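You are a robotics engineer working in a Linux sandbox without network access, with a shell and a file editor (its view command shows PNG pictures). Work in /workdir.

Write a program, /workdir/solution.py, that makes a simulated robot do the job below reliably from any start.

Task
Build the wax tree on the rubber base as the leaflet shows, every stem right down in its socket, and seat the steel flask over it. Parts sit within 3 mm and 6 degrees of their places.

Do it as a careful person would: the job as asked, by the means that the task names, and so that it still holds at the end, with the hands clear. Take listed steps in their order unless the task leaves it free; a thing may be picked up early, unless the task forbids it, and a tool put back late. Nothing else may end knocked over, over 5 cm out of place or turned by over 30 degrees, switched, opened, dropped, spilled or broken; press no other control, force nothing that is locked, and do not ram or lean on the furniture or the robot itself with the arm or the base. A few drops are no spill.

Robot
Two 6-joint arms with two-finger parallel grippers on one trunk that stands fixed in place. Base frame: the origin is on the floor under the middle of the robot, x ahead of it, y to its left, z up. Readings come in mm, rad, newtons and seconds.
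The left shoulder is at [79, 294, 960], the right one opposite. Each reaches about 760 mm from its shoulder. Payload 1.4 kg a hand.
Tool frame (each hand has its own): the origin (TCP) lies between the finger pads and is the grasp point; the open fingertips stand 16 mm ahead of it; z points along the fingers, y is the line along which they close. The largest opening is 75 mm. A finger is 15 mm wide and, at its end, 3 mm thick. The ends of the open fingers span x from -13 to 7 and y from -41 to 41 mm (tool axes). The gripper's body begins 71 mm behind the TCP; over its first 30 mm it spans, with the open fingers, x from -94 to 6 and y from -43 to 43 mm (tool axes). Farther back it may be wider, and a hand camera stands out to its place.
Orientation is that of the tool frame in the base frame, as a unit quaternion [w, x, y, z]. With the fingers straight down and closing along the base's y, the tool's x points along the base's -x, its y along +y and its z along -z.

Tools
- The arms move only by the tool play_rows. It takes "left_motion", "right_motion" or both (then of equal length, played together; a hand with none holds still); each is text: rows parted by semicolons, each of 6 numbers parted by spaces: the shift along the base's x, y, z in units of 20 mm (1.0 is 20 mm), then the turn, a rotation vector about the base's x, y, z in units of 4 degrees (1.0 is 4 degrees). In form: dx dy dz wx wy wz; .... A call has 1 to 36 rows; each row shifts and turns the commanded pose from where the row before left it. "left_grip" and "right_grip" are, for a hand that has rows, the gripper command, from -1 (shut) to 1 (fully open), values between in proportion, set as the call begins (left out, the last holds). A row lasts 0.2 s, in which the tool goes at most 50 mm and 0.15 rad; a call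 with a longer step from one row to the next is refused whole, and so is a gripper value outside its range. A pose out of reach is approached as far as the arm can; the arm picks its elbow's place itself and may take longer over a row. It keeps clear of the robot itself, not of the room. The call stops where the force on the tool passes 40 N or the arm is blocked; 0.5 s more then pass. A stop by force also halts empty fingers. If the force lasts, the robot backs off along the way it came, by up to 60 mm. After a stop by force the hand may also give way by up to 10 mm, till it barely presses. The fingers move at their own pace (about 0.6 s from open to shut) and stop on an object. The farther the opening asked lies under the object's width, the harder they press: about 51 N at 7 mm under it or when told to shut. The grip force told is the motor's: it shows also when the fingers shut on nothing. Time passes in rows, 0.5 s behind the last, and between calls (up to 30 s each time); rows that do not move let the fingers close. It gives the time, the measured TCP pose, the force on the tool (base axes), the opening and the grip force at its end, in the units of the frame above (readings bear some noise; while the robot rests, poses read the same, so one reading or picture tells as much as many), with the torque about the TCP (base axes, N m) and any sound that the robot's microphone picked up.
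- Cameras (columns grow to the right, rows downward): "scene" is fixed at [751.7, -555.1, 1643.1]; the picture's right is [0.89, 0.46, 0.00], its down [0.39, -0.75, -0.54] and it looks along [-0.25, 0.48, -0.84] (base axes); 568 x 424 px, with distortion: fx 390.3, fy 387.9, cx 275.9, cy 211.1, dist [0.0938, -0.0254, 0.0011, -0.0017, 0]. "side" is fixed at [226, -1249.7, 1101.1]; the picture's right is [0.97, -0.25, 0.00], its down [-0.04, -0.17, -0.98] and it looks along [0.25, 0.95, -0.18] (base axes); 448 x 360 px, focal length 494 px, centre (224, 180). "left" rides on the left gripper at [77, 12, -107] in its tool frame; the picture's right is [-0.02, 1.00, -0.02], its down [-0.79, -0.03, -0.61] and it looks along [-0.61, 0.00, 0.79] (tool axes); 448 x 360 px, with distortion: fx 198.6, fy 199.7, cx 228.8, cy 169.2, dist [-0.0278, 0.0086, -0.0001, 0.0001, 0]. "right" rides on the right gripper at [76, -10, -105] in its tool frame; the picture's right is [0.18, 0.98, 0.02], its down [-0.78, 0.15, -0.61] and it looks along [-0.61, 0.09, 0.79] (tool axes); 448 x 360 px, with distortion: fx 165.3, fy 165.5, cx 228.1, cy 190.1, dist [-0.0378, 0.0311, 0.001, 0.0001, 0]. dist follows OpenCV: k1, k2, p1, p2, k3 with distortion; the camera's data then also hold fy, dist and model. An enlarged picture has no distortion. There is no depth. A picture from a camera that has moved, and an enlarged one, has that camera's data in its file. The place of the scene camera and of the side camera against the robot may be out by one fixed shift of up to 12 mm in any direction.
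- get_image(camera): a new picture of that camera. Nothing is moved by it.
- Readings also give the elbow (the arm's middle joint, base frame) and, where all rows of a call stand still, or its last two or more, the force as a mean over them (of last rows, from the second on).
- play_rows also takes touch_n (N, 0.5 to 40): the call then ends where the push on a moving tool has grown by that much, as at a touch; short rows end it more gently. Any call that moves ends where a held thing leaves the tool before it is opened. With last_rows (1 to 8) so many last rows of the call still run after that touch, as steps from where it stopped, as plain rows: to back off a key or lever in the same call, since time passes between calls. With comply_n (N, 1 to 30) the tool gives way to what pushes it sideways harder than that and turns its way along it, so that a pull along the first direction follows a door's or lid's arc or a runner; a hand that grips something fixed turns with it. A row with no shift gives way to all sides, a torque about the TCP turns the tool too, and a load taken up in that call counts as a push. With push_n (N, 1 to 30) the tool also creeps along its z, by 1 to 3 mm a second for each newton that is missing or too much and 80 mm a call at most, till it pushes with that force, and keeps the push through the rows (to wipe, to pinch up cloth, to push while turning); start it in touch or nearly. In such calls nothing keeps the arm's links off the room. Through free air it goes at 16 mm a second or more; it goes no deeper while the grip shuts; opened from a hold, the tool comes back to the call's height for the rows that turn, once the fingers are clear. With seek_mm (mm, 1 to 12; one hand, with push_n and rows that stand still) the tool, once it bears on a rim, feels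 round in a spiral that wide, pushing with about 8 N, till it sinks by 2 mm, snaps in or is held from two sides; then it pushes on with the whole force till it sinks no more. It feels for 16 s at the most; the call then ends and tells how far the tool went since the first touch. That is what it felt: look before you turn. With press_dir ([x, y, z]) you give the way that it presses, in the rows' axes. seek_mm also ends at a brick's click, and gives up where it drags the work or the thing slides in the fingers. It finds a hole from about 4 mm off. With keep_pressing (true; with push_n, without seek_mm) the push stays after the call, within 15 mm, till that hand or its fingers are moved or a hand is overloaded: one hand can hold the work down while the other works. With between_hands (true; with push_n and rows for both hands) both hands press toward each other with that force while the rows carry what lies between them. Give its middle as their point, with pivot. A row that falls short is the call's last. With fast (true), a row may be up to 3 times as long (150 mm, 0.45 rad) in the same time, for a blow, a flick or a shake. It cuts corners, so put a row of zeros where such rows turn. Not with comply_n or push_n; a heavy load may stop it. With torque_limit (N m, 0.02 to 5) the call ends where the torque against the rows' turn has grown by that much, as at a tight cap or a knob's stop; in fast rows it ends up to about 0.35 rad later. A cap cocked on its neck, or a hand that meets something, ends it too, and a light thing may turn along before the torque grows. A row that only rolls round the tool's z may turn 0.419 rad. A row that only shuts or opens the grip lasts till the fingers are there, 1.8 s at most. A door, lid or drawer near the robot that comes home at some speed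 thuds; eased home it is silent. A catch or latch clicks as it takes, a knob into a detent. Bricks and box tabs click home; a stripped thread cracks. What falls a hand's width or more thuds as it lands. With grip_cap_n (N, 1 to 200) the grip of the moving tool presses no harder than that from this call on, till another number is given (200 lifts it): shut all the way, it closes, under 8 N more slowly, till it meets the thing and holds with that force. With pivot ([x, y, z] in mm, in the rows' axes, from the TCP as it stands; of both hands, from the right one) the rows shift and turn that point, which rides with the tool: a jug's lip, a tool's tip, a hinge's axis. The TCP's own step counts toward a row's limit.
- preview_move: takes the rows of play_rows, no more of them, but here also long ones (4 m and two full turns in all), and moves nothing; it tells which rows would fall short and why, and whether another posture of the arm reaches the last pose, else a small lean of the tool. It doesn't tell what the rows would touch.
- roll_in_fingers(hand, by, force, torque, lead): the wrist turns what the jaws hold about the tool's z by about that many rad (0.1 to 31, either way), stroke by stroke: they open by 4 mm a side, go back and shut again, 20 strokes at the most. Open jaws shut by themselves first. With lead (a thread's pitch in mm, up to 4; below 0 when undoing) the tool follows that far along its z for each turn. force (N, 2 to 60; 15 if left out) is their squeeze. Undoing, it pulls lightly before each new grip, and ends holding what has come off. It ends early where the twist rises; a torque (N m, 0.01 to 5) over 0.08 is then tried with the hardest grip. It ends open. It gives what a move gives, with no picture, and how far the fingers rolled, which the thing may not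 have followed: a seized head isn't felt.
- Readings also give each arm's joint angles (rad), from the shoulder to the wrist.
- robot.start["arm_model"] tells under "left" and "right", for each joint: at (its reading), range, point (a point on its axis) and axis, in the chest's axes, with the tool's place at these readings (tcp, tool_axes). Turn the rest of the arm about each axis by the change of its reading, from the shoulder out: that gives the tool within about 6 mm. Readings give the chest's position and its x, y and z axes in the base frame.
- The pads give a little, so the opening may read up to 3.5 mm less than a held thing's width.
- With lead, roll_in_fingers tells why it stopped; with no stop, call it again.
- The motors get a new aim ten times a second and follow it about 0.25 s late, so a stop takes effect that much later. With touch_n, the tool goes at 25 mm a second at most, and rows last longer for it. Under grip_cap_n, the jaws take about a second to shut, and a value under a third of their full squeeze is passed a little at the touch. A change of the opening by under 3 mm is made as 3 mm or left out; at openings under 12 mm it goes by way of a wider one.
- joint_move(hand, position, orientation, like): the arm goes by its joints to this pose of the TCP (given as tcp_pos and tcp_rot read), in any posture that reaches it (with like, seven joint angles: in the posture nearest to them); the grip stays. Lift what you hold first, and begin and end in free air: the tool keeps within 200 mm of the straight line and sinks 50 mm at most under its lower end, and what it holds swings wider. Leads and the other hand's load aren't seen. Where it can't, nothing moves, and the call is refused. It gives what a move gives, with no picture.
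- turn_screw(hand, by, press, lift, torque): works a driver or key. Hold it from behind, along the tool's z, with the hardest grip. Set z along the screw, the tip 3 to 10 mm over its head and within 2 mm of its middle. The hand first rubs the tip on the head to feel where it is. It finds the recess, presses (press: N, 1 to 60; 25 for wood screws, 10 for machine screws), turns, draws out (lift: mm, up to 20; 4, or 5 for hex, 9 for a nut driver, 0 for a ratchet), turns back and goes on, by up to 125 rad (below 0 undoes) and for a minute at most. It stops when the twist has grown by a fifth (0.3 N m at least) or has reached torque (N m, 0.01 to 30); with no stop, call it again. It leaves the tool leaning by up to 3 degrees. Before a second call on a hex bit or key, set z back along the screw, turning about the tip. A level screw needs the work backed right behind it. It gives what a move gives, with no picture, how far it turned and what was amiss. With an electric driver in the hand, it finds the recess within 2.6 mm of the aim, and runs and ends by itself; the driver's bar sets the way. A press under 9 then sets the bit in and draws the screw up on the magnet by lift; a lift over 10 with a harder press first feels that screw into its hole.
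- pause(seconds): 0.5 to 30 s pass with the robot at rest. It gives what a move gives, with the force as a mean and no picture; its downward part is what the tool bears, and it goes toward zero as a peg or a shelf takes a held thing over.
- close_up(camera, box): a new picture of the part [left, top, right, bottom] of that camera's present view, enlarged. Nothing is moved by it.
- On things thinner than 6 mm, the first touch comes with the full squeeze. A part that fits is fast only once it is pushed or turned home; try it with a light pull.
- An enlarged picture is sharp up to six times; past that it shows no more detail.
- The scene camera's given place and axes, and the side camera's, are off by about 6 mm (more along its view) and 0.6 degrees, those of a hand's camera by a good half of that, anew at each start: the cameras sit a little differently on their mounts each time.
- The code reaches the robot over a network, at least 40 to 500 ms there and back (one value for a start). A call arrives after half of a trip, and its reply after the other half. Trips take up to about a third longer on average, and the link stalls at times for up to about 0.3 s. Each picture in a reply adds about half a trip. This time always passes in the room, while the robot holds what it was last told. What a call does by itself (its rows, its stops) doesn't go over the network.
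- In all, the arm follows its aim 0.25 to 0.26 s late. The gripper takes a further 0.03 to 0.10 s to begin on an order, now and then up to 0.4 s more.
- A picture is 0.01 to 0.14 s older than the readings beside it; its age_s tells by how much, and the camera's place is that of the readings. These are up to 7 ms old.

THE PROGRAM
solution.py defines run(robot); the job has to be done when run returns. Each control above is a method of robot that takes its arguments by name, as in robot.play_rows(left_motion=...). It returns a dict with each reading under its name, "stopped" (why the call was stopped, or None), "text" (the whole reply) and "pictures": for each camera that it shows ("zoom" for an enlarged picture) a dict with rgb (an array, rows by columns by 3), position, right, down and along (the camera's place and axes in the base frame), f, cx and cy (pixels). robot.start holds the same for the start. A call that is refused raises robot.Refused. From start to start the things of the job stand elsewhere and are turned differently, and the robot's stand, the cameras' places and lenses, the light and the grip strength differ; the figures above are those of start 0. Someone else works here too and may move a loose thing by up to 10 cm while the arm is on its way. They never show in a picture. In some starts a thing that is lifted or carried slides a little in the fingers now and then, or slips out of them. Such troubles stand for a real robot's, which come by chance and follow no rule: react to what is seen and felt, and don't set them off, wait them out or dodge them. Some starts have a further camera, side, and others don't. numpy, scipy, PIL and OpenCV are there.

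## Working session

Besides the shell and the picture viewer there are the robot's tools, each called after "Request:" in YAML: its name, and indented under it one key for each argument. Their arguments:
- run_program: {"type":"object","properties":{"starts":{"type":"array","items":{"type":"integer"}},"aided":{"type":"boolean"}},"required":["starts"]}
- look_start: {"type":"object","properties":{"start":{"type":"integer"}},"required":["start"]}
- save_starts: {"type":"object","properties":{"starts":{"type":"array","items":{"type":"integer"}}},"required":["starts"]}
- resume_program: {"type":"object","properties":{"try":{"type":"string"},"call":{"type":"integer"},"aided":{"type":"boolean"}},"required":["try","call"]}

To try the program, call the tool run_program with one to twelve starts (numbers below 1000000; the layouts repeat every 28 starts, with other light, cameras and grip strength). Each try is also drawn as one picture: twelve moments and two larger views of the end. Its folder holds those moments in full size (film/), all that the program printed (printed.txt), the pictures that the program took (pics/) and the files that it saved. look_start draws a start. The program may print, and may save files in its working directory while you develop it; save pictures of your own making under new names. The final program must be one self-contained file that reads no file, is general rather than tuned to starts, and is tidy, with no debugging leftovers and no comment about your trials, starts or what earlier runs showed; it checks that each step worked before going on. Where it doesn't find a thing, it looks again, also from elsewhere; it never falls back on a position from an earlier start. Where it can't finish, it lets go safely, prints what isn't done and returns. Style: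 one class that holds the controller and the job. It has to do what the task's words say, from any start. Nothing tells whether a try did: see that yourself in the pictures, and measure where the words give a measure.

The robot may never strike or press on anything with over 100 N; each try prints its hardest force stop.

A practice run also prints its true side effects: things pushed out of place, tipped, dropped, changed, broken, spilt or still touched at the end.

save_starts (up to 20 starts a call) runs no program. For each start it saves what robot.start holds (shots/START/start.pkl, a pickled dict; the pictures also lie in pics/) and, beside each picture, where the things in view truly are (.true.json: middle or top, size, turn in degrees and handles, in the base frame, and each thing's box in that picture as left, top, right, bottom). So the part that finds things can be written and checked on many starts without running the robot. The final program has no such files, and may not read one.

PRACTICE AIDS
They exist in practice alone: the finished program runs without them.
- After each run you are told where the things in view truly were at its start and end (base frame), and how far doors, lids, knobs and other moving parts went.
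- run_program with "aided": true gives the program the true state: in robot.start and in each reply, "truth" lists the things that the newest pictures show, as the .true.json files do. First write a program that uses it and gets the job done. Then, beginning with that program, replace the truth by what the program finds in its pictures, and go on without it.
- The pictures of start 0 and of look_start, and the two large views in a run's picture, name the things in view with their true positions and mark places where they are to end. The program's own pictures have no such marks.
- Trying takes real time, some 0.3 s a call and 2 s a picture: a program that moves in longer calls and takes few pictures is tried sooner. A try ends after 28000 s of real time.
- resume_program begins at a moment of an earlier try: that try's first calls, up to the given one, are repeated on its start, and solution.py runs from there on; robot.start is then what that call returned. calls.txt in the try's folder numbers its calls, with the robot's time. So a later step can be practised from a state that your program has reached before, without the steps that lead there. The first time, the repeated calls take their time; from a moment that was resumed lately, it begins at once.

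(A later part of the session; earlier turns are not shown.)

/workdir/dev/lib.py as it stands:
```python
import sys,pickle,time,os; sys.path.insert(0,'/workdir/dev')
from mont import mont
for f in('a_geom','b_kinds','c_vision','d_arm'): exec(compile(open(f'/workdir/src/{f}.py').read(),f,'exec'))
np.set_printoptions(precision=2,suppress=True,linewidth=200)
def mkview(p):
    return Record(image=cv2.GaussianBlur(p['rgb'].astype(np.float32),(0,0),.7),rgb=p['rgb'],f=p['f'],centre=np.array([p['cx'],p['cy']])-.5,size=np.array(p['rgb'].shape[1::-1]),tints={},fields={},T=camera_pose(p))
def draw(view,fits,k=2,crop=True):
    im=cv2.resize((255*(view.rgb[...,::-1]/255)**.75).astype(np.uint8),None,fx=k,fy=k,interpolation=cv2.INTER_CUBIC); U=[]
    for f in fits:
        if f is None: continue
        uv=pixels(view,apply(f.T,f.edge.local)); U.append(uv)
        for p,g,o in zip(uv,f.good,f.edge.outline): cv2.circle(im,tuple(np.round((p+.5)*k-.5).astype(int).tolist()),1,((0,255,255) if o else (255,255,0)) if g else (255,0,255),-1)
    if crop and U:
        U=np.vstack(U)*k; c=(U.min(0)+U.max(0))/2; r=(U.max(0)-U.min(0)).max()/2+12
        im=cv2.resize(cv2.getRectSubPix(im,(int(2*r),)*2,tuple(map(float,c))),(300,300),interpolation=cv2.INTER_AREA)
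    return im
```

```bash
cd /workdir; cat src/g_move.py src/h_hand.py
```

```text
    # ------------------------------------------------------------ keeping clear

    def body(self, arm):
        return bulk(arm, arm.q, 0, arm.width)

    def obstacles(self, *but):
        """Points on all that stands on the bench, part by part."""
        return [self.surface(thing) for thing in self.known(*but, *[arm.load for arm in self.arms])]

    def headroom(self, points, wary=False):
        """Height of points over the bench and the holders; if wary, over all that might stand there."""
        tops = self.clutter[cells(points)]
        return points[..., 2] - self.bench.T[2, 3] - np.where(wary | (tops < LEVELS[2]), tops, RACK_HEIGHT)

    def clearance(self, body, obstacles, rival=None):
        """For each posture of an arm: its distance from what is known, and how deep it dips into what is not."""
        hand = hand_studs(body)
        room = np.minimum((self.headroom(hand) + GRAZE).min(1), (self.headroom(body.balls) - body.radii).min(1) - 3)
        room = np.minimum(room, trunk_distance(body))
        if rival:
            room = np.minimum(room, arms_distance(body, rival))
            obstacles = obstacles + list(hand_studs(rival))
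        for points in obstacles:
            middle = points.mean(0)
            near = hand_distance(body, [middle])[:, 0] < np.linalg.norm(points - middle, axis=1).max() + np.where(room > 0, 30, -np.inf)
            room[near] = np.minimum(room[near], hand_distance(body, points, near).min(1))
        if obstacles:
            room = np.minimum(room, arm_distance(body, np.vstack(obstacles)) - 5)
        dip = np.maximum(-self.headroom(hand[:, GRAZE == 0], True).min(1), (body.radii - self.headroom(body.balls, True)).max(1))
        return room, np.maximum(dip, 0)

    def route(self, arm, q, rival=None):
        """A clear path to a posture, or None."""
        obstacles, best = self.obstacles(), (np.inf, None)
        nearest = KDTree(np.vstack(obstacles + (list(hand_studs(rival)) if rival else []) + [np.zeros(3)]))
        for height, drawn_in in itertools.product((0, 70, 120, 180, 250, 330), (0, 90, 250)):
            if drawn_in and best[0] < 25:
                continue
            ends = [arm.goal, q]
            path = eased_path(arm, [ends[0], *[raised(arm, end, self.bench.T[2, 3] + height, drawn_in) for end in ends], ends[1]], TRAVEL_PACE)
            body = bulk(arm, path, arm.width, arm.width)
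            room, dip = self.clearance(body, obstacles, rival)
            low = apply(body.T @ arm.load.T, arm.load.kind.studs) if arm.load else apply(body.T, [16 * Z])
            if arm.load:
                room = np.minimum(room, np.minimum(nearest.query(low, distance_upper_bound=40)[0] - 4, self.headroom(low)).min(1))
            dip = np.maximum(dip, -self.headroom(low, True).min(1))
            cost = 0.1 * len(path) + np.sum(np.maximum(1 - room / 28, 0) ** 2) * 8 + dip.sum() / 40
            if room[-1] < -1.5 and not height + drawn_in: log("  END", room[-1].round(1), self.clearance(body, [])[0][-1].round(1), self.clearance(body, obstacles)[0][-1].round(1), rival and arms_distance(body, rival)[-1].round(1))  # DEV
            if room.min() > min(8, room[0] - 1.5, max(room[-1], 0) - 1.5) and cost < best[0]:
                best = cost, path
        return best[1]

    # ------------------------------------------------------------ moving

    def play(self, arm, aims, **options):
        """Sends postures as rows. The robot rounds each row, so the sum of what was sent is kept."""
        rows = []
        for T in tool_at(arm, np.array(aims)):
            distance, angle = gap(arm.sent, T)
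            for left in range(int(max(distance / 48, angle / 0.145)) + 1, 0, -1):
                step, spin = np.round((T[:3, 3] - arm.sent[:3, 3]) / left, 1), np.round(rotvec(T @ inverse(arm.sent)) / left, 3)
                arm.sent = pose((turn(spin) @ arm.sent)[:3, :3], arm.sent[:3, 3] + step)
                rows.append(" ".join(f"{value:.6f}" for value in np.r_[step / 20, spin / (4 * DEG)]))
        for first in range(0, len(rows), 36):
            reply = self.robot.play_rows(**{f"{arm.name}_motion": ";".join(rows[first:first + 36])}, **options)
            self.take_readings(reply)
            self.reply = reply  # DEV
            reason = reply["stopped"] or next((value for key, value in reply.items() if "out of reach" in key), None)
            if reason:
                self.start_afresh(arm, reply)
                raise RuntimeError(f"the {arm.name} arm was stopped: {reason}")

    def start_afresh(self, arm, reply):
        """After a stop it is unknown how far the command had got, so it is set to where the arm is."""
        arm.sent = tool_pose(reply, arm.name)
        with contextlib.suppress(self.robot.Refused):
            self.take_readings(self.robot.joint_move(hand=arm.name, position=reply[f"{arm.name}_tcp_pos"], orientation=reply[f"{arm.name}_tcp_rot"],
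                                                     like=reply[f"{arm.name}_joint angles"]))
        self.relax(arm)

    def relax(self, arm):
        """Makes the place where an arm has come to rest its goal, so that it presses on nothing."""
        arm.goal, arm.trim, arm.lead = arm.q, arm.read - arm.q, np.zeros(6)

    def follow(self, arm, postures, **options):
        """Moves through postures, one a row, leading each joint by as much as its friction holds it back."""
        if leeway(arm, np.array(postures)).min() < min(-0.1, leeway(arm, arm.goal) - 0.03):
            raise RuntimeError(f"the {arm.name} arm does not reach that far")
        aims = []
        for q in postures:
            arm.lead, arm.goal = np.clip(arm.lead + 4 * (q - arm.goal), -arm.friction, arm.friction), q
            aims.append(np.clip(q + arm.lead + arm.trim, arm.ends[0] + 0.015, arm.ends[1] - 0.015))
        self.play(arm, aims + aims[-1:], **options)

    def slide(self, arm, T, pace=4.0):
        self.follow(arm, straight_path(arm, tool_at(arm, arm.goal), T, pace))

    def wiggle(self, arm, about, radius, twist):
        """Spirals the tool out and in again round the z of a frame, twisting to and fro about it."""
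        T, share = tool_at(arm, arm.goal), np.linspace(0, 1, 30)
        waves = np.sin(np.pi * share) ** 0.5 * np.array([np.cos(8 * np.pi * share), np.sin(8 * np.pi * share), np.sin(6 * np.pi * share)])
        self.follow(arm, [joints(arm, nudge(about, np.r_[radius * x, radius * y, 0, 0, 0, twist * z]) @ inverse(about) @ T) for x, y, z in waves.T])

    def set_opening(self, arm, width):
        self.follow(arm, [arm.goal], **{f"{arm.name}_grip": float(np.clip(width / 37.5 - 1, -1, 1))})

    def measure_friction(self, arm):
        """Comes to one posture from both sides: half the difference is what each joint's friction holds back."""
        centre, stops = arm.goal, []
        for side in (1, -1, 1, -1):
            self.follow(arm, [centre + side * share * np.array([0.05, -0.05, 0.06, -0.06, -0.06, 0.06]) for share in (0.5, 1, 1, *np.linspace(1, 0, 8))])
            stops.append(side * arm.read)
        arm.friction = np.abs(np.mean(stops, axis=0))

    def take_post(self, arm, focus, across, distance=190, rival=None, groups=(), scenery=()):
        """Moves an empty hand, clear of the other arm, to where its camera has a good view of a point.

        Each group of points should show among the scenery, best when seen along across: a direction, or the axes of a plane.
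        """
        q, eye = np.vstack([arm.goal, arm.lookouts.q]), np.concatenate([[self.world(arm.camera)], arm.lookouts.eye])
        seen = apply(inverse(eye), focus + 30 * np.vstack([np.eye(3), -np.eye(3)]))
        own = np.vstack([apply(inverse(arm.mount), shape.points)[shape.faces] for shape in (fingers(arm.width), fingers(0), PALM_SHAPE)])
        sees = in_view(arm.camera.lens, seen, 0.03).all(1)
        sees[sees] = (first_hits(own, seen[sees].reshape(-1, 3)).reshape(-1, 6) == 0).all(1)
        sight = eye[:, :3, 3] - focus
        cost = np.abs(np.linalg.norm(sight, axis=1) - distance) / 130 + 12 * ~sees + 0.5 * np.abs(q - arm.goal) @ [1, 1, 0.6, 0.3, 0.3, 0.2]
        cost += 4 * (1 - np.linalg.norm(unit(sight) @ np.atleast_2d(across).T, axis=1))
        cost = self.vary(cost)
        cost[0] -= 1
        shortlist = np.r_[np.argsort(cost)[:250], np.argsort(cost)[250::40]]
        room, dip = self.clearance(bulk(arm, q[shortlist], 0, 75), self.obstacles(), rival or self.body(arm.other))
        shortlist, cost = shortlist[room > 25], (cost[shortlist] + dip / 5 + 30 / np.maximum(room, 1))[room > 25]
        for points in groups:
            cost += 5 * (1 - visible_share(points, eye[shortlist, :3, 3], scenery))
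        for index in shortlist[np.argsort(cost)[:6]]:
            if index == 0:
                return
            path = self.route(arm, q[index], self.body(arm.other))
            if path is not None:
                arm.trim = -arm.errors[0]
                return self.follow(arm, path)
        raise RuntimeError(f"the {arm.name} arm finds no way to make room")

    # ------------------------------------------------------------ taking and letting go

    def travel(self, arm, q):
        path = self.route(arm, q, self.body(arm.other))
        if path is None:
            raise RuntimeError(f"no clear way for the {arm.name} arm")
        self.follow(arm, path)

    def arrive(self, arm, poses, focus, watched, across):
        """Takes a hand to the first of the poses that it will work in, and posts the other hand to watch.

        watched lists parts and where they will be.
        """
        postures = joints(arm, np.array(poses))
        path = self.route(arm, postures[0])
        if path is None:
            raise RuntimeError(f"no clear way for the {arm.name} arm")
        scenery = self.scenery_round(focus) + self.arm_scenery(arm, postures[-1], 2.5) + [prop(thing.kind.shape, T) for thing, T in watched if thing is arm.load]
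        groups = [nearest_few(apply(T, thing.kind.studs), focus) for thing, T in watched]
        self.take_post(arm.other, focus, across, 190, bulk(arm, np.vstack([path[::3], postures]), 0, arm.width), groups, scenery)
        self.travel(arm, postures[0])

    def observe(self, arm, thing, marks=()):
        """Looks at a part with both hands' cameras, and at the parts that mark its seat. It has to show, and so has one of those."""
        things = [*marks, thing]
        *marked, seen = self.look(arm.camera, things) | self.look(arm.other.camera, things)
        lacking = [thing] * (not seen) + list(marks[-1:]) * (not any(marked))
        if lacking:
            self.doubted += lacking
            raise RuntimeError(f"the {lacking[0].kind.name} is not where it was")

    def make_up(self, arm, share):
        """Aims from now on so as to make up for a share of what the joints have missed."""
        arm.trim = np.clip(arm.trim + share * (arm.goal - arm.q), -arm.errors[0] - 0.13, -arm.errors[0] + 0.13)

    def come_again(self, arm, T, run_up):
        """Backs off and comes to T anew, so that the joints stop as they did the last time."""
        q = joints(arm, T)
        self.follow(arm, [*straight_path(arm, tool_at(arm, arm.goal), tool_at(arm, q + run_up), 4), *np.linspace(q + run_up, q, 8)])
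        self.note_arrival(arm, q + run_up)  # DEV

    def back_out(self, arm):
        """Leaves a tight place by the way that was noted for it."""
        way, arm.way_out = arm.way_out, None
        if way is not None:
            self.slide(arm, shift(way) @ tool_at(arm, arm.goal), 3 + np.linalg.norm(way) / 40)

    def dock(self, arm, thing, grip):
        """Brings open fingers round a part. Gives how far they are off the grip, between the pads.

        For a rough grip they are lined up over the part and then lowered.
        """
        def off_by(height):
            self.unsettle(thing, 0.5)
            self.observe(arm, thing)
            miss = difference(shift(height * Z) @ self.world(thing) @ grip.T @ shift(10 * Z), arm.T @ shift(10 * Z))
            log(f"  dock [{self.robot.n}]", height, miss[:3].round(1), (miss[3:] / DEG).round(), "F", arm.force.round())  # DEV
            return miss

        tolerance = np.r_[np.array([1.3, 1.8, 1.3]) * max(thing.kind.catch, 1), np.full(3, 0.1 if grip.rough else 0.06)]
        if np.any(np.abs(off_by(0) + STANDOFF * np.eye(6)[2]) > [20, 20, 20, 0.2, 0.2, 0.2]):
            raise RuntimeError(f"the {thing.kind.name} lies otherwise than it seemed")
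        hover, back = (9, Z) if grip.rough else (0, -arm.T[:3, 2])
        run_up, unloaded = run_up_for(arm, self.world(thing) @ grip.T, 12 * back), arm.force
        arm.way_out = STANDOFF * back
        self.make_up(arm, 1)
        for attempt in range(10):
            self.come_again(arm, shift(hover * Z) @ self.world(thing) @ grip.T, run_up)
            miss, push = off_by(hover), (arm.force - unloaded) @ back
            if np.all(np.abs(miss) < tolerance * (1 + 0.12 * attempt + (push > 6))):
                if hover:
                    self.slide(arm, shift(-(hover + grip.press + arm.T[2, :3] @ miss[:3]) * Z) @ tool_at(arm, arm.goal), 2)
                    miss = off_by(0)
                if not hover or np.all(np.abs(miss) < tolerance * [2, 1.6, 2 + grip.press, 2, 2, 2]):
                    return miss
            elif push > 8:
                break
            else:
                self.make_up(arm, 0.7)
        raise RuntimeError(f"the {arm.name} hand does not get round the {thing.kind.name}")

    def grasp(self, arm, thing, grip):
        """Shuts a hand that stands off a part on it."""
        miss, arm.grip = self.dock(arm, thing, grip), grip
        self.follow(arm, 4 * [arm.goal], **{f"{arm.name}_grip": -1.0, "grip_cap_n": thing.kind.squeeze})
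        log("  closed", arm.width, self.reply[f"{arm.name}_gripper_force"])  # DEV
        if not 0.35 * grip.width < arm.width < grip.width + (1.5 if thing.kind is SPRUE else 7):
            self.release(arm)
            raise RuntimeError(f"the {arm.name} hand did not get hold of the {thing.kind.name}")
        self.assume(thing, arm, inverse(nudge(grip.T @ shift(10 * Z), miss * [1, 0, 1, 0, 1, 0]) @ shift(-10 * Z)), spread(0.3, 4 * grip.rough))
        arm.load, thing.seat, thing.seated = thing, None, False
        self.unsettle(thing, 3)

    def pick(self, arm, thing, grip):
        T, lift = self.world(thing) @ grip.T, self.lift_for(thing)
        log("PICK", thing.kind.name, self.middle(thing).round(), arm.name, round(grip.width, 1), inverse(grip.T)[:3, 2:].T.ravel().round(1), "pitch", round(np.arcsin(min(-T[2, 2], 1)) / DEG))  # DEV
        self.set_opening(arm, grip.width + grip.opening)
        sight = T[:3, :3] @ unit(arm.mount[:3, 3])
        self.arrive(arm, [T @ shift(-STANDOFF * Z), shift(lift) @ T, T], apply(T, 10 * Z), [(thing, self.world(thing))], skew(sight))
        if thing.parent is self.bench and thing.kind not in (BASE, FLASK):
            self.check_turn(thing)
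        self.grasp(arm, thing, grip)
        arm.way_out = lift
        self.back_out(arm)
        self.observe(arm, thing)
        self.make_up(arm, 0.8)
        log("  in hand", (difference(grip.T, inverse(thing.T)) * [1, 1, 1, 57, 57, 57]).round(1))  # DEV

    def hand_over(self, giver, offer, grip):
        taker, thing = giver.other, giver.load
        log("PASS", *self.note, grip.width, inverse(grip.T)[:3, 2:].T.ravel().round(1))  # DEV
        self.set_opening(taker, grip.width + grip.opening)
        self.arrive(giver, [tool_at(giver, offer)], apply(tool_at(giver, offer), 10 * Z), [], Z)
        self.observe(giver, thing)
        self.travel(taker, joints(taker, self.world(thing) @ grip.T @ shift(-STANDOFF * Z)))
        self.grasp(taker, thing, grip)
        taker.way_out = None
        self.release(giver)
        self.observe(taker, thing)
        log("  in hand", (difference(grip.T, inverse(thing.T)) * [1, 1, 1, 57, 57, 57]).round(1))  # DEV

    def release(self, arm):
        """Opens a hand and draws it back."""
        self.relax(arm)
        self.follow(arm, [arm.goal])
        arm.load, arm.way_out = None, -STANDOFF * arm.T[:3, 2]
        self.set_opening(arm, arm.width + min(arm.grip.opening, OPEN_TO_LEAVE))
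        self.back_out(arm)

    def set_down(self, arm, seat, twin):
        """Lays what a hand holds on the bench."""
        thing, T = arm.load, self.bench.T @ seat.T @ twin
        log("SET", thing.kind.name, T[:3, 3], arm.name)  # DEV
        self.arrive(arm, [shift(height * Z) @ T @ inverse(thing.T) for height in (25, 0)], T[:3, 3], [(thing, T)], Z)
        self.observe(arm, thing)
        for camera in (arm.camera, arm.other.camera):
            self.get_bearings(camera, 2)
        self.make_up(arm, 1)
        arm.way_out = 30 * Z
        self.slide(arm, shift(-3 * Z) @ T @ inverse(thing.T), 2.5)
        self.assume(thing, self.bench, seat.T, thing.kind.rests[0].doubt / 9)
        thing.rest, thing.seat, thing.seated = thing.kind.rests[0], seat, thing is self.base
        self.release(arm)
        self.observe(arm, thing)

    def put_aside(self, arm):
        """Lets what a hand holds go just over a free place of the bench, however it may come to lie."""
        thing, body = arm.load, self.body(arm)
        low = min(self.surface(thing)[:, 2].min(), hand_studs(body)[..., 2].min() - 3) - self.bench.T[2, 3]
        middle = self.middle(thing) * [1, 1, 0]
        poses = np.array([shift(spot + (2 - low) * Z) @ turn(yaw * Z) @ shift(-middle) @ arm.T
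                          for spot in self.free_spots(thing, 8) for yaw in np.arange(0, 360, 15) * DEG])
        costs = self.grip_costs(arm, poses, arm.width, 0, 25 * Z, OPEN_TO_LEAVE, self.obstacles())
        log("ASIDE", thing.kind.name, costs.min())  # DEV
        if costs.min() == np.inf:
            self.travel(arm, arm.home)
            raise RuntimeError(f"no place to put the {thing.kind.name}")
        T = poses[self.vary(costs).argmin()]
        self.arrive(arm, [shift(25 * Z) @ T, T], T[:3, 3], [], Z)
        self.slide(arm, T, 3)
        self.lose(thing)
        self.release(arm)

    # ------------------------------------------------------------ fitting

    def misfit(self, thing, seat):
        """How far a part's tip is beside and above its place in a seat, and by how much the part leans and is twisted."""
        tip = shift(thing.kind.tip)
        miss = min((difference(self.world(seat.parent) @ seat.T @ twin @ tip, self.world(thing) @ tip) for twin in thing.kind.twins),
                   key=lambda miss: abs(miss[5]))
        return Record(aside=np.hypot(*miss[:2]), height=miss[2], lean=np.hypot(*miss[3:5]), twist=abs(miss[5]),
                      all=miss,  # DEV
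                      )

    def sits_well(self, thing):
        miss = self.misfit(thing, thing.seat)
        return miss.aside < 2.8 and miss.height < 2.5 and (thing.kind is FLASK or miss.twist < 4.5 * DEG)

    def check_fit(self, arm, thing, seat, touched):
        hubs = [hub for hub in self.things if hub.kind is HUB and hub.seated]
        self.unsettle(thing, touched)
        self.unsettle(seat.parent, touched)
        self.observe(arm, thing, (hubs or [self.base]) * (thing.kind is HUB) + [seat.parent])
        self.note_fit(arm, thing, seat)  # DEV
        return self.misfit(thing, seat)

    def insert(self, arm, seat, twin):
        """Brings what a hand holds over a seat and down into it. Lets go only once it is seen to be in."""
        thing, kind = arm.load, arm.load.kind
        log("INSERT", kind.name, arm.name, (self.world(seat.parent) @ seat.T)[:3, 2])  # DEV

        def tool(height):
            return self.world(seat.parent) @ seat.T @ twin @ shift(height * Z) @ inverse(thing.T)

        mouth = tool(seat.depth) @ thing.T
        focus, axis = apply(mouth, kind.tip), mouth[:3, 2]
        across = unit(np.cross(axis, (tool(seat.depth) @ arm.mount)[:3, 3] - focus))
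        self.arrive(arm, [tool(seat.clear + 22), tool(0), tool(seat.depth)], focus, [(thing, mouth), (seat.parent, self.world(seat.parent))], across)
        self.check_fit(arm, thing, seat, 0.5)
        self.make_up(arm, 1)
        height, run_up = seat.clear + 2, run_up_for(arm, tool(seat.depth), 12 * axis)
        for attempt in range(18):
            arm.way_out = (seat.clear + 22 - height) * axis
            self.come_again(arm, tool(height), run_up)
            miss = self.check_fit(arm, thing, seat, 0.2)
            if height > seat.depth + 2 and miss.aside < 4:
                height = max(height - 28, seat.depth + 2)
            elif miss.aside < kind.catch * (0.8 + 0.03 * attempt) and miss.lean < 3 * DEG:
                if self.push_home(arm, seat, tool):
                    break
                continue
            self.make_up(arm, 0.6)
        else:
            raise RuntimeError(f"the {kind.name} does not go in")
        self.attach(thing, seat.parent)
        thing.seat = seat
        self.release(arm)
        self.check_fit(arm, thing, seat, 2)
        thing.seated = self.sits_well(thing)

    def push_home(self, arm, seat, tool):
        """Pushes a part that hovers over its seat down, circling where it catches. Draws it out again if that fails."""
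        thing, axis = arm.load, (self.world(seat.parent) @ seat.T)[:3, 2]
        miss, stuck, stalls = self.misfit(thing, seat), False, 0
        aim = seat.depth - 5.5
        T = shift((aim - miss.height) * axis) @ tool_at(arm, arm.goal)
        while stalls < 3 and miss.aside < 1.5 + thing.kind.catch:
            arm.way_out = (seat.clear + 22 - aim) * axis
            self.slide(arm, T, 1.8 if aim > seat.depth - 12 else 3)
            if stuck:
                self.wiggle(arm, self.world(thing), 1.5 + 0.7 * stalls, (1 if thing.kind in TIERS else 4 + 1.5 * stalls) * DEG)
            before, miss = miss, self.check_fit(arm, thing, seat, 1 + stuck)
            if aim < 0 and miss.height < 1.5 + 0.4 * stalls:
                return True
            stuck = miss.height > max(aim + 2.5, 1.5)
            stalls += stuck and miss.height > before.height - 1.5
            aim = max(miss.height - (5 + stalls if stuck or miss.height > seat.depth - 4.5 else 20), -2 - stalls)
            T = tool(aim)
        self.slide(arm, shift((seat.depth + 5 - aim) * axis) @ T, 3)
        return False
```

```bash
cd /workdir; cat src/i_plan.py src/j_job.py dev/debug.py dev/x6.py
```

```text
    # ------------------------------------------------------------ choosing grips and places

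    def vary(self, costs):
        """Costs, upset the more the more steps have just failed, so that the next try differs."""
        return costs + min(self.failures, 4) * (2 * self.random.random() + self.random.random(np.shape(costs)))

    def grip_costs(self, arm, tools, widths, cost, lift, opening, obstacles):
        """Adds what it costs to have the tool at each pose, to come or go with open fingers and to lift."""
        stages = joints(arm, np.array([tools, tools @ shift(-STANDOFF * Z), shift(lift) @ tools]))
        spare = leeway(arm, stages).min(0)
        cost = cost + np.where(spare > 0.02, 0.25 / np.maximum(spare, 0.02), np.inf)
        for q, weight in zip(stages, (10, 5, 3)):
            live = np.isfinite(cost)
            if live.any():
                spans = [np.broadcast_to(span, live.shape)[live] for span in (widths, widths + opening)]
                room, dip = self.clearance(bulk(arm, q[live], *spans), obstacles)
                cost[live] += np.where(room > 1, weight / np.clip(room, 1, 25), np.inf) + np.minimum(np.sqrt(dip), 8)
        return cost

    def lift_for(self, thing):
        return 30 * Z if thing.parent is self.bench else (thing.seat.clear + 20) * self.world(thing)[:3, 2]

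    def taking_costs(self, arm, thing, T, lift=30 * Z):
        kind = thing.kind
        return self.grip_costs(arm, T @ kind.twins[:, None] @ kind.grips.T, kind.grips.width, own_costs(kind), lift, kind.grips.opening, self.obstacles(thing))

    def fitting_costs(self, arm, seat, grips, tree=()):
        """What each twin of each grip costs at a seat. The hand's camera has to see a ring's stem."""
        kind, T = seat.kind, self.world(seat.parent) @ seat.T
        tools, ousted = T @ kind.twins[:, None] @ grips.T, [thing for thing in self.things if thing.seat is seat or thing.kind is kind is BASE]
        obstacles = self.obstacles(*ousted) + [apply(item.T, studs(item.shape, 5)) for item in tree]
        if seat.parent is self.bench:
            return self.grip_costs(arm, tools, grips.width, 0, 25 * Z, OPEN_TO_LEAVE, obstacles)
        cost = self.grip_costs(arm, tools, grips.width, np.where(grips.rough, np.inf, 0), (seat.clear + 22) * T[:3, 2], OPEN_TO_LEAVE, obstacles)
        live = np.isfinite(cost)
        if kind in TIERS and live.any():
            marks = apply(T, kind.tip + seat.depth * Z + np.array([(0, y, z) for y in (-4, 4) for z in (2, 9)]))
            tree = tree or [item for item in self.scenery() if item.owner and item.owner.seat and item.owner not in ousted]
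            cost[live] += 10 * (1 - visible_share(marks, (tools[live] @ arm.mount)[:, :3, 3], tree))
        return cost

    def ways_to_fit(self, thing, T, lift, fitting):
        """For each seat, given its fitting costs: the cheapest way to get a part there from T, as (cost, arm, grip)."""
        kind, ways = thing.kind, [[] for _ in fitting]
        for arm in self.arms:
            taking = self.vary(self.taking_costs(arm, thing, T, lift))
            best = taking.min(0)
            passed = [k for k in np.argsort(best + 5 * ~kind.grips.rough)[[0, 1, 2, 4, 7, 11, 16]] if kind in TIERS and best[k] < np.inf]
            passing = [passing_table(arm, kind, k) for k in passed]
            for costs, found in zip(fitting, ways):
                onward = np.minimum(costs[arm], RELAY_COST)
                onward[passed] = np.minimum(onward[passed], [PASSING_COST + (table + costs[arm.other]).min() for table in passing])
                found.append(((taking + onward).min(), arm, cheapest_grip(kind, taking + onward)))
        return [min(found, key=lambda way: way[0]) for found in ways]

    def seat_costs(self, seat):
        return {arm: self.fitting_costs(arm, seat, seat.kind.grips).min(0) for arm in self.arms}

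    def meeting(self, giver, onward):
        """The cheapest way to pass on what a hand holds: (cost, the giver's posture, the taker's grip)."""
        taker, thing = giver.other, giver.load
        costs = self.vary(passing_costs(giver, thing.kind, thing.T, giver.width, min(giver.grip.opening, OPEN_TO_LEAVE)) + onward)
        offers = np.tile(np.eye(4), (20000, 1, 1))
        offers[:, :3, :3] = Rotation.random(len(offers), self.random).as_matrix()
        offers[:, :3, 3] = self.random.uniform([280, -150, 80], [520, 150, 320], (len(offers), 3)) + self.bench.T[:3, 3]
        giving = joints(giver, np.array([offers, offers @ shift(-STANDOFF * Z)]))
        live = leeway(giver, giving).min(0) > 0.25
        offers, giving, obstacles, best = offers[live], giving[:, live], self.obstacles(), (np.inf, None, None)
        for _ in range(min(6, np.isfinite(costs).sum())):
            cost, grip = costs.min(), cheapest_grip(thing.kind, costs)
            costs.flat[costs.argmin()] = np.inf
            taking = joints(taker, np.array([offers @ thing.T @ grip.T @ shift(-back * Z) for back in (0, STANDOFF)]))
            spare = np.minimum(leeway(taker, taking), leeway(giver, giving)).min(0)
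            effort = 0.3 / np.maximum(spare, 0.01) + 0.08 * np.abs(giving[0] - giver.goal).sum(1)
            for n in np.argsort(effort)[:min(25, (spare > 0.1).sum())]:
                bodies = bulk(giver, giving[:, n], 0, giver.width), bulk(taker, taking[:, n], 0, 30)
                rooms, dips = np.hstack([self.clearance(body, obstacles) for body in bodies])
                least = min(rooms.min() - 15, arms_distance(*bodies).min())
                total = PASSING_COST + cost + effort[n] + 15 / np.clip(least, 1e-3, 30) + dips.max() / 25
                if least > 3 and total < best[0]:
                    best = total, giving[0, n], grip
                    self.note = round(cost, 1), round(least), offers[n, :3, 3].round()  # DEV
        return best

    def free_spots(self, thing, count):
        """Places on the bare bench with room for a part, well apart, the handiest for both arms first."""
        free = (self.bare > 1).astype(np.uint8)
        for points in self.obstacles(thing):
            free[cells(points)] = 0
        room = CELL * cv2.distanceTransform(free, cv2.DIST_L2, 5) - min(thing.kind.shape.radius, 57)
        cost = np.where(room > 8, np.linalg.norm(BENCH_GRID - HANDY_PLACE, axis=-1) - 2 * np.minimum(room, 45), np.inf)
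        spots = []
        while len(spots) < count and cost.min() < np.inf:
            spots.append(BENCH_GRID.reshape(-1, 3)[cost.argmin()])
            cost[np.linalg.norm(BENCH_GRID - spots[-1], axis=-1) < 40] = np.inf
        return spots

    def bench_seat(self, kind, spot, yaw):
        return make_seat(kind, self.bench, shift(spot) @ turn(yaw * Z) @ kind.rests[0].T, 0)

    def relay(self, arm, seat):
        """Sets a part down where it can be taken anew with a grip that suits its seat."""
        thing, fitting, best = arm.load, [self.seat_costs(seat)], (np.inf,)
        for spot, yaw in itertools.product(self.free_spots(thing, 5), range(0, 360 if thing.kind in TIERS else 90, 30)):
            place = self.bench_seat(thing.kind, spot, yaw * DEG)
            costs = self.fitting_costs(arm, place, held_grip(arm))
            if costs.min() < np.inf:
                cost = costs.min() + self.ways_to_fit(thing, self.bench.T @ place.T, 30 * Z, fitting)[0][0]
                best = min(best, (cost, place, thing.kind.twins[costs.argmin()]), key=lambda way: way[0])
        if best[0] < np.inf:
            self.set_down(arm, *best[1:])
        else:
            self.put_aside(arm)

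    def site_cost(self, site):
        """How hard it would be to build the tree on a base at a site."""
        base = Record(parent=self.bench, T=site.T)
        sprue = sprue_seat(base)
        hubs = [hub_seat(sprue, tier) for tier in range(len(TIERS))]
        tree = [prop(seat.kind.shape, self.world(seat)) for seat in (site, sprue, hubs[0])]
        self.base.found = False
        costs = [min(40, *[(self.fitting_costs(arm, seat, seat.kind.grips, tree[:parts]) + own_costs(seat.kind)).min() for arm in self.arms])
                 for seat, parts in [(flask_seat(base), 1), (hubs[0], 2)] + [(seat, 3) for seat in ring_seats(hubs[0], TIERS[0])]]
        self.base.found = True
        self.note = costs  # DEV
        return sum(costs)


    # ------------------------------------------------------------ finding the parts

    def go_home(self, arm):
        if np.any(arm.goal != arm.home):
            self.travel(arm, arm.home)

    def tour(self, thorough):
        """Searches the bench with the hands' cameras from several places; unless thorough, only till all parts are found."""
        for (aside, slant), (arm, side) in itertools.product(((300, 0.3), (50, 0.8)), zip(self.arms, (1, -1))):
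            if not arm.load and (thorough or len(self.known()) < len(self.things)):
                ahead = np.mean([HANDY_PLACE] + [self.middle(thing) for thing in self.known()], axis=0)[0]
                with contextlib.suppress(RuntimeError):
                    self.take_post(arm, self.bench.T[:3, 3] + [ahead, side * aside, 0], unit(np.array([-0.25, side * slant, 1])), 330)
                    self.scan(arm.camera)
                    self.go_home(arm)

    def survey(self):
        """Gets to know the arms, the parts and the free room on the bench."""
        self.scan(self.fixed_cameras[0])
        for arm in self.arms:
            self.look_at_fingers(arm.camera, arm)
            self.scan(arm.camera)
            self.measure_friction(arm)
            self.set_opening(arm, 20)
            self.look_at_fingers(arm.camera, arm)
        self.tour(True)
        log("missing", [thing.kind.name for thing in self.things if not thing.found])  # DEV

    def search(self, kind):
        """Looks for a missing part from where the hands are, then with all cameras and from other places."""
        log("SEARCH", kind.name)  # DEV
        for arm in self.arms:
            if self.missing(kind):
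                self.scan(arm.camera)
        for arm in self.arms * bool(self.missing(kind)):
            with contextlib.suppress(RuntimeError):
                self.go_home(arm)
        for camera in self.fixed_cameras + [arm.camera for arm in self.arms]:
            if self.missing(kind):
                self.scan(camera)
        if self.missing(kind):
            self.tour(False)

    def find_base(self):
        """Finds where the base is and how it is turned."""
        if not self.base.found:
            self.search(BASE)
        for arm in sorted(self.arms, key=lambda arm: np.linalg.norm(arm.foot - self.middle(self.base))) * self.base.found:
            if not arm.load:
                tree = self.carried_by(self.base)
                self.go_home(arm.other)
                self.take_post(arm, self.middle(self.base), unit(Z - 0.6 * X * bool(tree)), 230 if tree else 190)
                if tree:
                    self.check_turn(self.base)
                if self.look(arm.camera, [self.base] + tree)[0] if tree else self.read_hole(arm.camera):
                    self.base.checked = True
                    return
        self.lose(self.base)
        raise RuntimeError("the base is not to be seen")

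    def check_tree(self, things):
        """Looks at parts of the tree from several sides, and notes whether they sit well. One that never shows is missing."""
        for arm in self.arms * 2:
            if things and not arm.load:
                focus = np.mean([self.middle(thing) for thing in things], axis=0)
                self.go_home(arm.other)
                self.take_post(arm, focus, unit(Z + self.random.normal(0, 1, 3) * [1, 1, 0]), 190, None,
                               [nearest_few(self.surface(thing), self.middle(thing) + 30 * Z) for thing in things], self.scenery_round(focus))
                self.unsettle(self.base, 3)
                self.look(arm.camera, [self.base])
                for thing in [thing for thing in things if self.look(arm.camera, [thing.parent, thing])[1]]:
                    thing.seated = self.sits_well(thing)
                    things.remove(thing)
        for thing in things:
            if not self.carried_by(thing):
                self.lose(thing)

    # ------------------------------------------------------------ the job

    def occupant(self, seat):
        return next((thing for thing in self.things if thing.seat is seat and thing.seated), None)

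    def steps(self):
        """The leaflet's steps, each as the seats that it fills."""
        yield [sprue_seat(self.base)]
        sprue = self.occupant(sprue_seat(self.base))
        for tier, kind in enumerate(TIERS):
            yield [hub_seat(sprue, tier)]
            yield ring_seats(self.occupant(hub_seat(sprue, tier)), kind)
        yield [flask_seat(self.base)]

    def open_seats(self):
        """What is left of the first step that is not done."""
        return next(filter(None, ([seat for seat in seats if not self.occupant(seat)] for seats in self.steps())), [])

    def choose_site(self):
        """A place for the base where the hands get at all sides of the tree, or None if they do where it is."""
        sites = [self.bench_seat(BASE, spot, yaw * DEG) for spot in self.free_spots(self.base, 6) for yaw in range(0, 90, 15)]
        costs = [self.site_cost(make_seat(BASE, self.bench, self.base.T, 0)) - 5] + [self.site_cost(site) for site in sites]
        log("site", self.base.T[:2, 3].round(), round(costs[0] + 5), round(min(costs[1:], default=0)))  # DEV
        return ([None] + sites)[np.argmin(costs)]

    def fetch(self, seats):
        """Picks up a part for one of some seats, the hardest seat first."""
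        kind = seats[0].kind
        things = [thing for thing in self.known() if thing.kind is kind and not thing.seated]
        things = [thing for thing in things if thing.seat in seats] or things
        if not things:
            self.search(kind)
            raise RuntimeError(f"a {kind.name} was missing")
        fitting = [self.seat_costs(seat) for seat in seats]
        ways = [self.ways_to_fit(thing, self.world(thing), self.lift_for(thing), fitting) for thing in things]
        costs = np.minimum([[way[0] for way in row] for row in ways], 1000)
        log("costs", costs.min(1).round(), costs.min(0).round())  # DEV
        i, j = min(zip(*linear_sum_assignment(costs)), key=lambda pair: costs[pair] - 2 * min(50, *map(np.min, fitting[pair[1]].values())))
        if costs[i, j] == 1000:
            raise RuntimeError(f"no hand can take the {kind.name}")
        things[i].bound_for = seats[j]
        self.pick(ways[i][j][1], things[i], ways[i][j][2])

    def deliver(self, arm):
        """Takes what a hand holds a step nearer to its seat: into it, into the other hand or to a better place."""
        kind, seat = arm.load.kind, arm.load.bound_for
        onward = self.seat_costs(seat)[arm.other]
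        direct = self.vary(self.fitting_costs(arm, seat, held_grip(arm)))
        passing = self.meeting(arm, onward) if kind in TIERS and direct.min() > PASSING_COST + onward.min() + 4 else (np.inf,)
        log("  direct", direct.min().round(1), "passing", round(passing[0], 1))  # DEV
        if min(direct.min(), passing[0]) > RELAY_COST + 10:
            self.relay(arm, seat)
        elif passing[0] < direct.min():
            self.hand_over(arm, *passing[1:])
        elif seat.parent is self.bench:
            self.set_down(arm, seat, kind.twins[direct.argmin()])
        else:
            self.insert(arm, seat, kind.twins[direct.argmin()])

    def recover(self):
        """After a step has failed: gets the hands clear, and finds out what has become of the parts in question."""
        for arm in self.arms:
            self.back_out(arm)
        for arm in self.arms:
            if arm.load and not self.find_in_hand(arm):
                if arm.width < 0.35 * arm.grip.width:
                    self.lose(arm.load)
                else:
                    self.put_aside(arm)
        doubted, self.doubted = self.doubted, []
        for thing in doubted:
            if thing.parent is self.bench:
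                self.lose(thing)
            elif thing.parent in self.things:
                self.find_base()
                self.check_tree([thing])

    def next_step(self):
        carrier = next((arm for arm in self.arms if arm.load), None)
        self.base.checked &= self.base.found
        if not self.base.checked:
            self.find_base()
        elif carrier and (carrier.load is self.base or carrier.load.bound_for in self.open_seats()):
            self.deliver(carrier)
        elif carrier:
            self.put_aside(carrier)
        elif self.base.seated or self.carried_by(self.base) or not (site := self.choose_site()):
            self.fetch(self.open_seats())
        else:
            self.fetch([site])

    def build(self):
        """Works through the leaflet till it is done, or till step after step has brought nothing."""
        most = idle = 0
        while self.open_seats() and idle < 25:
            self.checkpoint()  # DEV
            try:
                if self.troubled:
                    self.recover()
                self.troubled = False
                self.next_step()
            except RuntimeError as trouble:
                log(f"TROUBLE [{self.robot.n}]", trouble)  # DEV
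                self.troubled, self.failures = True, self.failures + 1
            done = sum(thing.seated for thing in self.things)
            idle, self.failures = (0, 0) if done > most else (idle + 1, self.failures)
            most = max(most, done)

# ================= DEV harness
import pickle, time, traceback, os
np.set_printoptions(precision=2, suppress=True, linewidth=220)
SAVE = False
MAXFAIL = 4
import io, zlib, base64
def shared():
    S = {}
    for k in set(PARTS):
        S[k.name] = k
        for i, r in enumerate(k.rests): S[k.name, i] = r
    return S
def seat_table(things):
    return [sprue_seat(things[0]), flask_seat(things[0])]+[hub_seat(things[2], i) for i in range(3)]+[x for h in things[3:6] for k in TIERS for x in ring_seats(h, k)]
def dump_state(b):
    ids = {id(v): k for k, v in shared().items()}; ids.update({id(a.lookouts): 'none' for a in b.arms}); ids[id(Record)] = 'Record'; f = io.BytesIO()
    class P(pickle.Pickler):
        def persistent_id(_, o): return ids.get(id(o))
    P(f).dump(({k: v for k, v in vars(b).items() if k not in ('robot', 'film', 'meas', 'arr', 'cases', 'last_fit', 'pending')}, seat_table(b.things))); return zlib.compress(f.getvalue())
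def load_state(b, data):
    S = shared() | {'none': None, 'Record': Record}; L = [a.lookouts for a in b.arms]
    class U(pickle.Unpickler):
        def persistent_load(_, k): return S[k]
    V, old = U(io.BytesIO(zlib.decompress(data))).load(); fresh = b.frames; vars(b).update(V); new = dict(zip(old, seat_table(b.things)))
    for f, g in zip(b.frames, fresh):
        for k, v in vars(g).items(): vars(f).setdefault(k, v)
    for a, l in zip(b.arms, L): a.lookouts = l
    for t in b.things:
        for k in ('seat', 'bound_for'):
            if getattr(t, k, None) in new: setattr(t, k, new[getattr(t, k)])
LOG = open('log.txt', 'w')
def log(*a): print(*a, file=LOG, flush=True)
def draw(view, fits, k=1):
    im = cv2.resize((255*(view.rgb[..., ::-1]/255)**.75).astype(np.uint8), None, fx=k, fy=k, interpolation=cv2.INTER_CUBIC)
    for f in fits:
        if f is None: continue
        for p, g, o in zip(pixels(view, apply(f.T, f.edge.local)), f.good, f.edge.outline):
            cv2.circle(im, tuple(np.round((p+.5)*k-.5).astype(int).tolist()), 0 if g else 1, ((0, 255, 255) if o else (255, 255, 0)) if g else (255, 0, 255), -1)
    return im
class Tap:
    def __init__(s, robot): s.r = robot; s.start = globals().get('START', robot.start); s.Refused = robot.Refused; s.n = 0; s.tape = []; s.wait = 0
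    def __getattr__(s, name):
        def call(**k):
            s.n += 1; t = time.time()
            try: r = getattr(s.r, name)(**k)
            except s.Refused as e:
                s.tape.append((name, k, str(e))); log(f'[{s.n}] refused', name, e); raise
            finally: s.wait += time.time()-t
            s.tape.append((name, k, {a: ({c: {x: y for x, y in p.items() if x != 'rgb'} for c, p in b.items()} if a == 'pictures' else b) for a, b in r.items() if a != 'text'}))
            if r.get('stopped') or 'out of reach' in r['text'] or 'sound' in r['text'] or 'heard' in r['text']: log(f'[{s.n}] !!', [l for l in r['text'].split('\n') if not l.startswith(('left_', 'right_', 'chest', 'clock'))])
            return r
        return call
class Dbg(WaxTreeBuilder):
    def __init__(s, robot):
        s.film = {}; s.meas = []; s.arr = []; s.cases = []; super().__init__(robot)
    def checkpoint(s):
        os.makedirs('ck', exist_ok=True); open(f'ck/{s.robot.n}.pkl', 'wb').write(dump_state(s)); log(f'  ck [{s.robot.n}]')
        if s.failures > MAXFAIL: raise KeyError('gave up')
    def note_fit(s, arm, thing, seat):
        m = s.misfit(thing, seat).all; log(f'  fit [{s.robot.n}]', m[:3].round(1), (m[3:]/DEG).round(1), 'F', np.round(s.reply[arm.name+'_ft_force']), 'lag', difference(tool_at(arm, arm.goal), arm.T)[:3].round(1))
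    def note_arrival(s, arm, start): s.pending = (arm, start)
    def observe(s, arm, *things):
        r = super().observe(arm, *things)
        if getattr(s, 'pending', None):
            a, st = s.pending; s.pending = None; s.arr.append(dict(n=s.robot.n, arm=a.name, start=st, goal=a.goal, trim=a.trim, lead=a.lead, read=a.read, q=a.q, err=a.errors.copy(), J=a.motion[:, :6]))
        return r
    def keep(s, view, tag):
        view.fits = getattr(view, 'fits', [])+[s.last_fit]; view.tags = getattr(view, 'tags', [])+[tag]
        s.film[view.n] = (view.camera.name+' '+' '.join(view.tags), cv2.imencode('.jpg', draw(view, view.fits), [1, 88])[1].tobytes())
    def photograph(s, *a, **k):
        v = super().photograph(*a, **k); v.n = s.robot.n; return v
    def track(s, view, thing):
        s.quiet = True; s.tries = 0
        if SAVE:
            g, J = s.relation(thing, view.camera); m = s.middle(thing); eye = s.world(view.camera)
            s.cases.append((view.n, view.camera.name, thing.kind.name, g, J@s.doubt@J.T, eye, m, [(i.shape.points, i.shape.faces, i.T, i.colour, i.middle, i.radius) for i in s.scenery(view.camera) if i.owner is not thing and occluders([i], eye, m, thing.kind.shape.radius+5)]))
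        ok = super().track(view, thing); s.quiet = False; s.report(view, thing, thing.kind, ok); return ok
    def measure(s, view, frame, kind, *a, **k):
        ok = super().measure(view, frame, kind, *a, **k)
        if getattr(s, 'quiet', 0): s.tries += 1
        else: s.tries = 1; s.report(view, frame, kind, ok)
        return ok
    def report(s, view, frame, kind, ok):
        f = s.last_fit; name = getattr(kind, 'name', 'fingers')[:6]
        if ok: s.meas.append((view.n, view.camera.name, name, f.T, f.info, {a.name: a.read for a in s.arms}, frame.parent is s.bench, s.world(frame), getattr(frame, 'name', '')))
        t = f'{name} '+(f'q{f.quality:.2f} n{f.support} s{f.stem.sum()}/{len(f.stem)} m{f.twist@np.linalg.solve(s.last_doubt, f.twist):.0f}' if f else '-')+('*'*(s.tries-1) if ok else ' NO')
        log(f'      [{view.n}] {view.camera.name} {t}', np.r_[f.twist[:3], f.twist[3:]/DEG].round(1) if f else ''); s.keep(view, t)
    def identify(s, view, kind, places):
        ok = super().identify(view, kind, places); f = s.last_fit
        log(f'    [{view.n}] identify', view.camera.name, kind.name, places[0].round(), f and round(f.quality, 2), ok)
        if not hasattr(view, 'fits'): s.keep(view, f'?{kind.name[:6]} {f and round(f.quality, 2)}')
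        return ok
def run(robot):
    tap = Tap(robot); t0 = time.time(); b = Dbg(tap)
    try: main(b)
    except Exception: log(traceback.format_exc()); print(traceback.format_exc().strip().split('\n')[-1])
    finally:
        if 'truth' in robot.start:
            for c in ('left', 'right', 'scene'): tap.get_image(camera=c)
        print('seated', sum(t.seated for t in b.things[1:]), f'calls {tap.n} time {time.time()-t0:.0f} wait {tap.wait:.0f}')
        pickle.dump(b.film, open('film.pkl', 'wb')); pickle.dump(b.cases, open('cases.pkl', 'wb')); pickle.dump(b.arr, open('arr.pkl', 'wb')); pickle.dump(b.meas, open('meas.pkl', 'wb')); pickle.dump((tap.start, tap.tape), open('tape.pkl', 'wb'))
def main(b):
    b.survey(); b.build()
    for a in b.arms*2:
        with contextlib.suppress(RuntimeError): b.go_home(a)
```

```bash
cd /workdir; export OMP_NUM_THREADS=1 OPENBLAS_NUM_THREADS=1; cat dev/meet.py dev/ed.py dev/fake.py dev/p2.py dev/replay.py; ls runs | tail -30; df -h . | tail -1
```

```text
exec(open('/workdir/dev/lib.py').read())
import glob
for d in sorted(glob.glob('/workdir/runs/0[2-9]*')):
    if not os.path.exists(d+'/log.txt') or 'would meet' not in open(d+'/log.txt').read(): continue
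    st,T=pickle.load(open(d+'/tape.pkl','rb')); A=[describe_arm(n,st) for n in('left','right')]
    for n,(nm,k,r) in enumerate(T):
        w=[(x[:5],y[y.find('meet'):]) for x,y in r.items() if 'out of reach' in x and 'meet' in y] if isinstance(r,dict) else 0
        if w:
            B=[bulk(a,joints(a,tool_pose(r,a.name)),0,r[a.name+'_gripper_width']) for a in A]; D=np.linalg.norm(B[0].balls[0][:,None]-B[1].balls[0],axis=-1)-B[0].radii[:,None]-B[1].radii
            print(d[14:],n+1,w,arms_distance(*B).round(),arms_distance(*B[::-1]).round(),[trunk_distance(b).round() for b in B],'balls',np.unravel_index(D.argmin(),D.shape),D.min().round(),'tcp',np.linalg.norm(B[0].T[0,:3,3]-B[1].T[0,:3,3]).round())
def sub(f,a,b,n=1):
    f=f if '/' in f else __import__('glob').glob(f'/workdir/src/{f}_*.py')[0]
    s=open(f).read(); assert a in s,(f,a); assert n==0 or s.count(a)==1,('many',a); open(f,'w').write(s.replace(a,b))
def cut(f,a,z,b):
    f=f if '/' in f else __import__('glob').glob(f'/workdir/src/{f}_*.py')[0]
    s=open(f).read(); i=s.index(a); j=s.index(z,i+1) if z else len(s); open(f,'w').write(s[:i]+b+s[j:])
# offline builder with ideal perception, from surveyed states
exec(open('/workdir/dev/lib.py').read())
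import glob,traceback
def log(*a):
    if VERB: print(*a,flush=True)
VERB=0
exec(compile(''.join(open(f).read() for f in sorted(glob.glob('/workdir/src/[e-y]_*.py'))),'cls','exec'))
def thaw(d,cls=WaxTreeBuilder):
    S,W=pickle.load(open(d+'/state.pkl','rb')); st=pickle.load(open(d+'/tape.pkl','rb'))[0]
    b=cls(Record(start=st,n=0,Refused=KeyError)); b.doubt=S['doubt']
    for f,s in zip(b.frames,S['frames']):
        for k,v in s.items(): setattr(f,k,(None if v is None else b.frames[v]) if k=='parent' else f.kind.rests[1 if f.kind is SPRUE else v] if k=='rest' else v if v.ndim else v.item())
    for a in b.arms: b.refresh(a)
    for name,rgb,f,c,T,_ in W:
        cam=Record(parent=b.bench,T=T,slot=slice(0,6),motion=np.eye(6))
        b.chart(Record(image=cv2.GaussianBlur(cv2.resize(rgb,None,fx=2,fy=2).astype(np.float32),(0,0),.7),f=f,centre=c,size=2*np.array(rgb.shape[1::-1]),camera=cam))
    return b
def mapim(b):
    im=cv2.applyColorMap((255*np.sqrt(b.clutter/360)).astype(np.uint8),cv2.COLORMAP_JET); im[b.bare>0]=140; im[b.bare>1]=210; im=cv2.resize(im,None,fx=2,fy=2,interpolation=0)
    for t in b.known():
        i,j=cells(b.surface(t)); im[2*i,2*j]={'red':(0,0,255),'green':(0,120,0)}.get(t.kind.colour,(0,0,0))
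    return im[::-1,::-1][20:,40:-40].copy()
class Fake(WaxTreeBuilder):
    reply={'left_gripper_force':0,'right_gripper_force':0}
    def play(s,arm,aims,**k):
        s.robot.n+=1; s.rows=getattr(s,'rows',0)+len(aims); arm.errors*=0; arm.trim=np.zeros(6); arm.read=np.array(arm.goal); s.refresh(arm)
        if leeway(arm,arm.goal)<-.03: log('LIMIT',arm.name,arm.goal)
        g=k.get(arm.name+'_grip')
        if g is not None: arm.width=(g+1)*37.5 if g>-1 else s.closing
    def look(s,cam,things): s.robot.n+=1; return np.ones(len(things),bool)
    def grasp(s,arm,thing,grip): s.closing=grip.width; super().grasp(arm,thing,grip)
    def check_turn(s,t): pass
    def read_hole(s,c): return True
    def find_in_hand(s,a): return True
    def checkpoint(s):
        if s.failures>2: raise KeyError('gave up')
    def note_arrival(s,*a): pass
    def note_fit(s,*a): pass
    def slide(s,arm,T,pace=4): super().slide(arm,T,pace)
_d=open('/workdir/dev/debug.py').read(); exec(_d[_d.index('import io, zlib'):_d.index('LOG = open')])
def restore(run,n=None,cls=None):
    d=sorted(glob.glob(f'/workdir/runs/*{run}'))[-1]; N=sorted(int(f[:-4]) for f in os.listdir(d+'/ck')); n=N[0] if n is None else max(k for k in N if k<=n)
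    b=(cls or Fake)(Record(start=pickle.load(open(d+'/tape.pkl','rb'))[0],n=n,Refused=KeyError)); load_state(b,open(f'{d}/ck/{n}.pkl','rb').read()); return b
exec(open('/workdir/dev/fake.py').read())
import collections
L=[]
def log(*a):
    L.append(a)
    if VERB: print(*a,flush=True)
VERB=len(sys.argv)>2
for n in sys.argv[1].split(','):
    L.clear(); b=thaw(sorted(glob.glob(f'runs/*_start{n}/state.pkl'))[-1][:-10],Fake); t=time.time()
    try: b.build(); r='ok'
    except Exception as e: r=repr(e) if isinstance(e,KeyError) else traceback.format_exc()
    c=collections.Counter(a[0].split()[0] for a in L if a[0].isupper())
    print(n,r,dict(c),'calls',b.robot.n,'rows',getattr(b,'rows',0),'t',round(time.time()-t),*[a for a in L if a[0]=='site'][0][1:],{str(a[1]) for a in L if a[0].startswith('TROUBLE')},flush=True)
# replay.py RUN [ck,ck|all] [v]: runs the present src from checkpoints on the taped replies, till the calls differ
import sys,os,glob,pickle,cv2,re,numpy as np
sys.path.insert(0,'/workdir/dev'); from crop import picmap
D=sorted(glob.glob(f'/workdir/runs/*{sys.argv[1]}'))[-1]; out='/workdir/runs/r'+D.split('/')[-1][:3]+'_s'+D.split('start')[-1]+'r'; os.makedirs(out,exist_ok=True); os.chdir(out)
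exec(compile(''.join(open(f).read() for f in sorted(glob.glob('/workdir/src/[a-y]_*.py'))+['/workdir/dev/debug.py']),'src','exec'))
ST,TAPE=pickle.load(open(D+'/tape.pkl','rb')); PICS=picmap(D); N=sorted(int(f[:-4]) for f in os.listdir(D+'/ck'))
class Off(Exception): pass
class Player:
    start=ST; Refused=KeyError; n=0
    def __getattr__(s,name):
        def call(**k):
            if s.n>=len(TAPE): raise Off
            nm,kk,r=TAPE[s.n]
            if nm!=name or k.get('camera')!=kk.get('camera') or set(k)!=set(kk): raise Off
            s.n+=1
            if isinstance(r,str): raise Off
            if name=='close_up': r={'pictures':{'zoom':r['pictures']['zoom']|{'rgb':cv2.imread(PICS[s.n])[...,::-1].copy()}}}
            return r
        return call
b=Dbg(Player()); MAXFAIL=99; b.checkpoint=lambda:0
for n in (N if sys.argv[2]=='all' else [max(k for k in N if k<=int(x)) for x in sys.argv[2].split(',')]):
    load_state(b,open(f'{D}/ck/{n}.pkl','rb').read()); b.robot.n=n; log(f'  ck [{n}]')
    try:
        if b.troubled: b.recover()
        b.next_step()
    except Off: log('TROUBLE off tape',b.robot.n)
    except RuntimeError as e: log(f'TROUBLE [{b.robot.n}]',e)
pickle.dump(b.film,open('film.pkl','wb')); print(out)
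022_start12
022_start14
022_start17
022_start18
022_start21
022_start24
022_start25
022_start3
022_start6
023_start13
023_start14
023_start8
024_start14
025_start13
025_start14
025_start8
026_start14
027_start14
028_start10
028_start25
028_start6
029_start10
029_start13
029_start14
029_start6
029_start8
r029_s10r
r029_s13r
r029_s14r
r029_s8r
/dev/vda        252G  4.4G   77G   6% /
```

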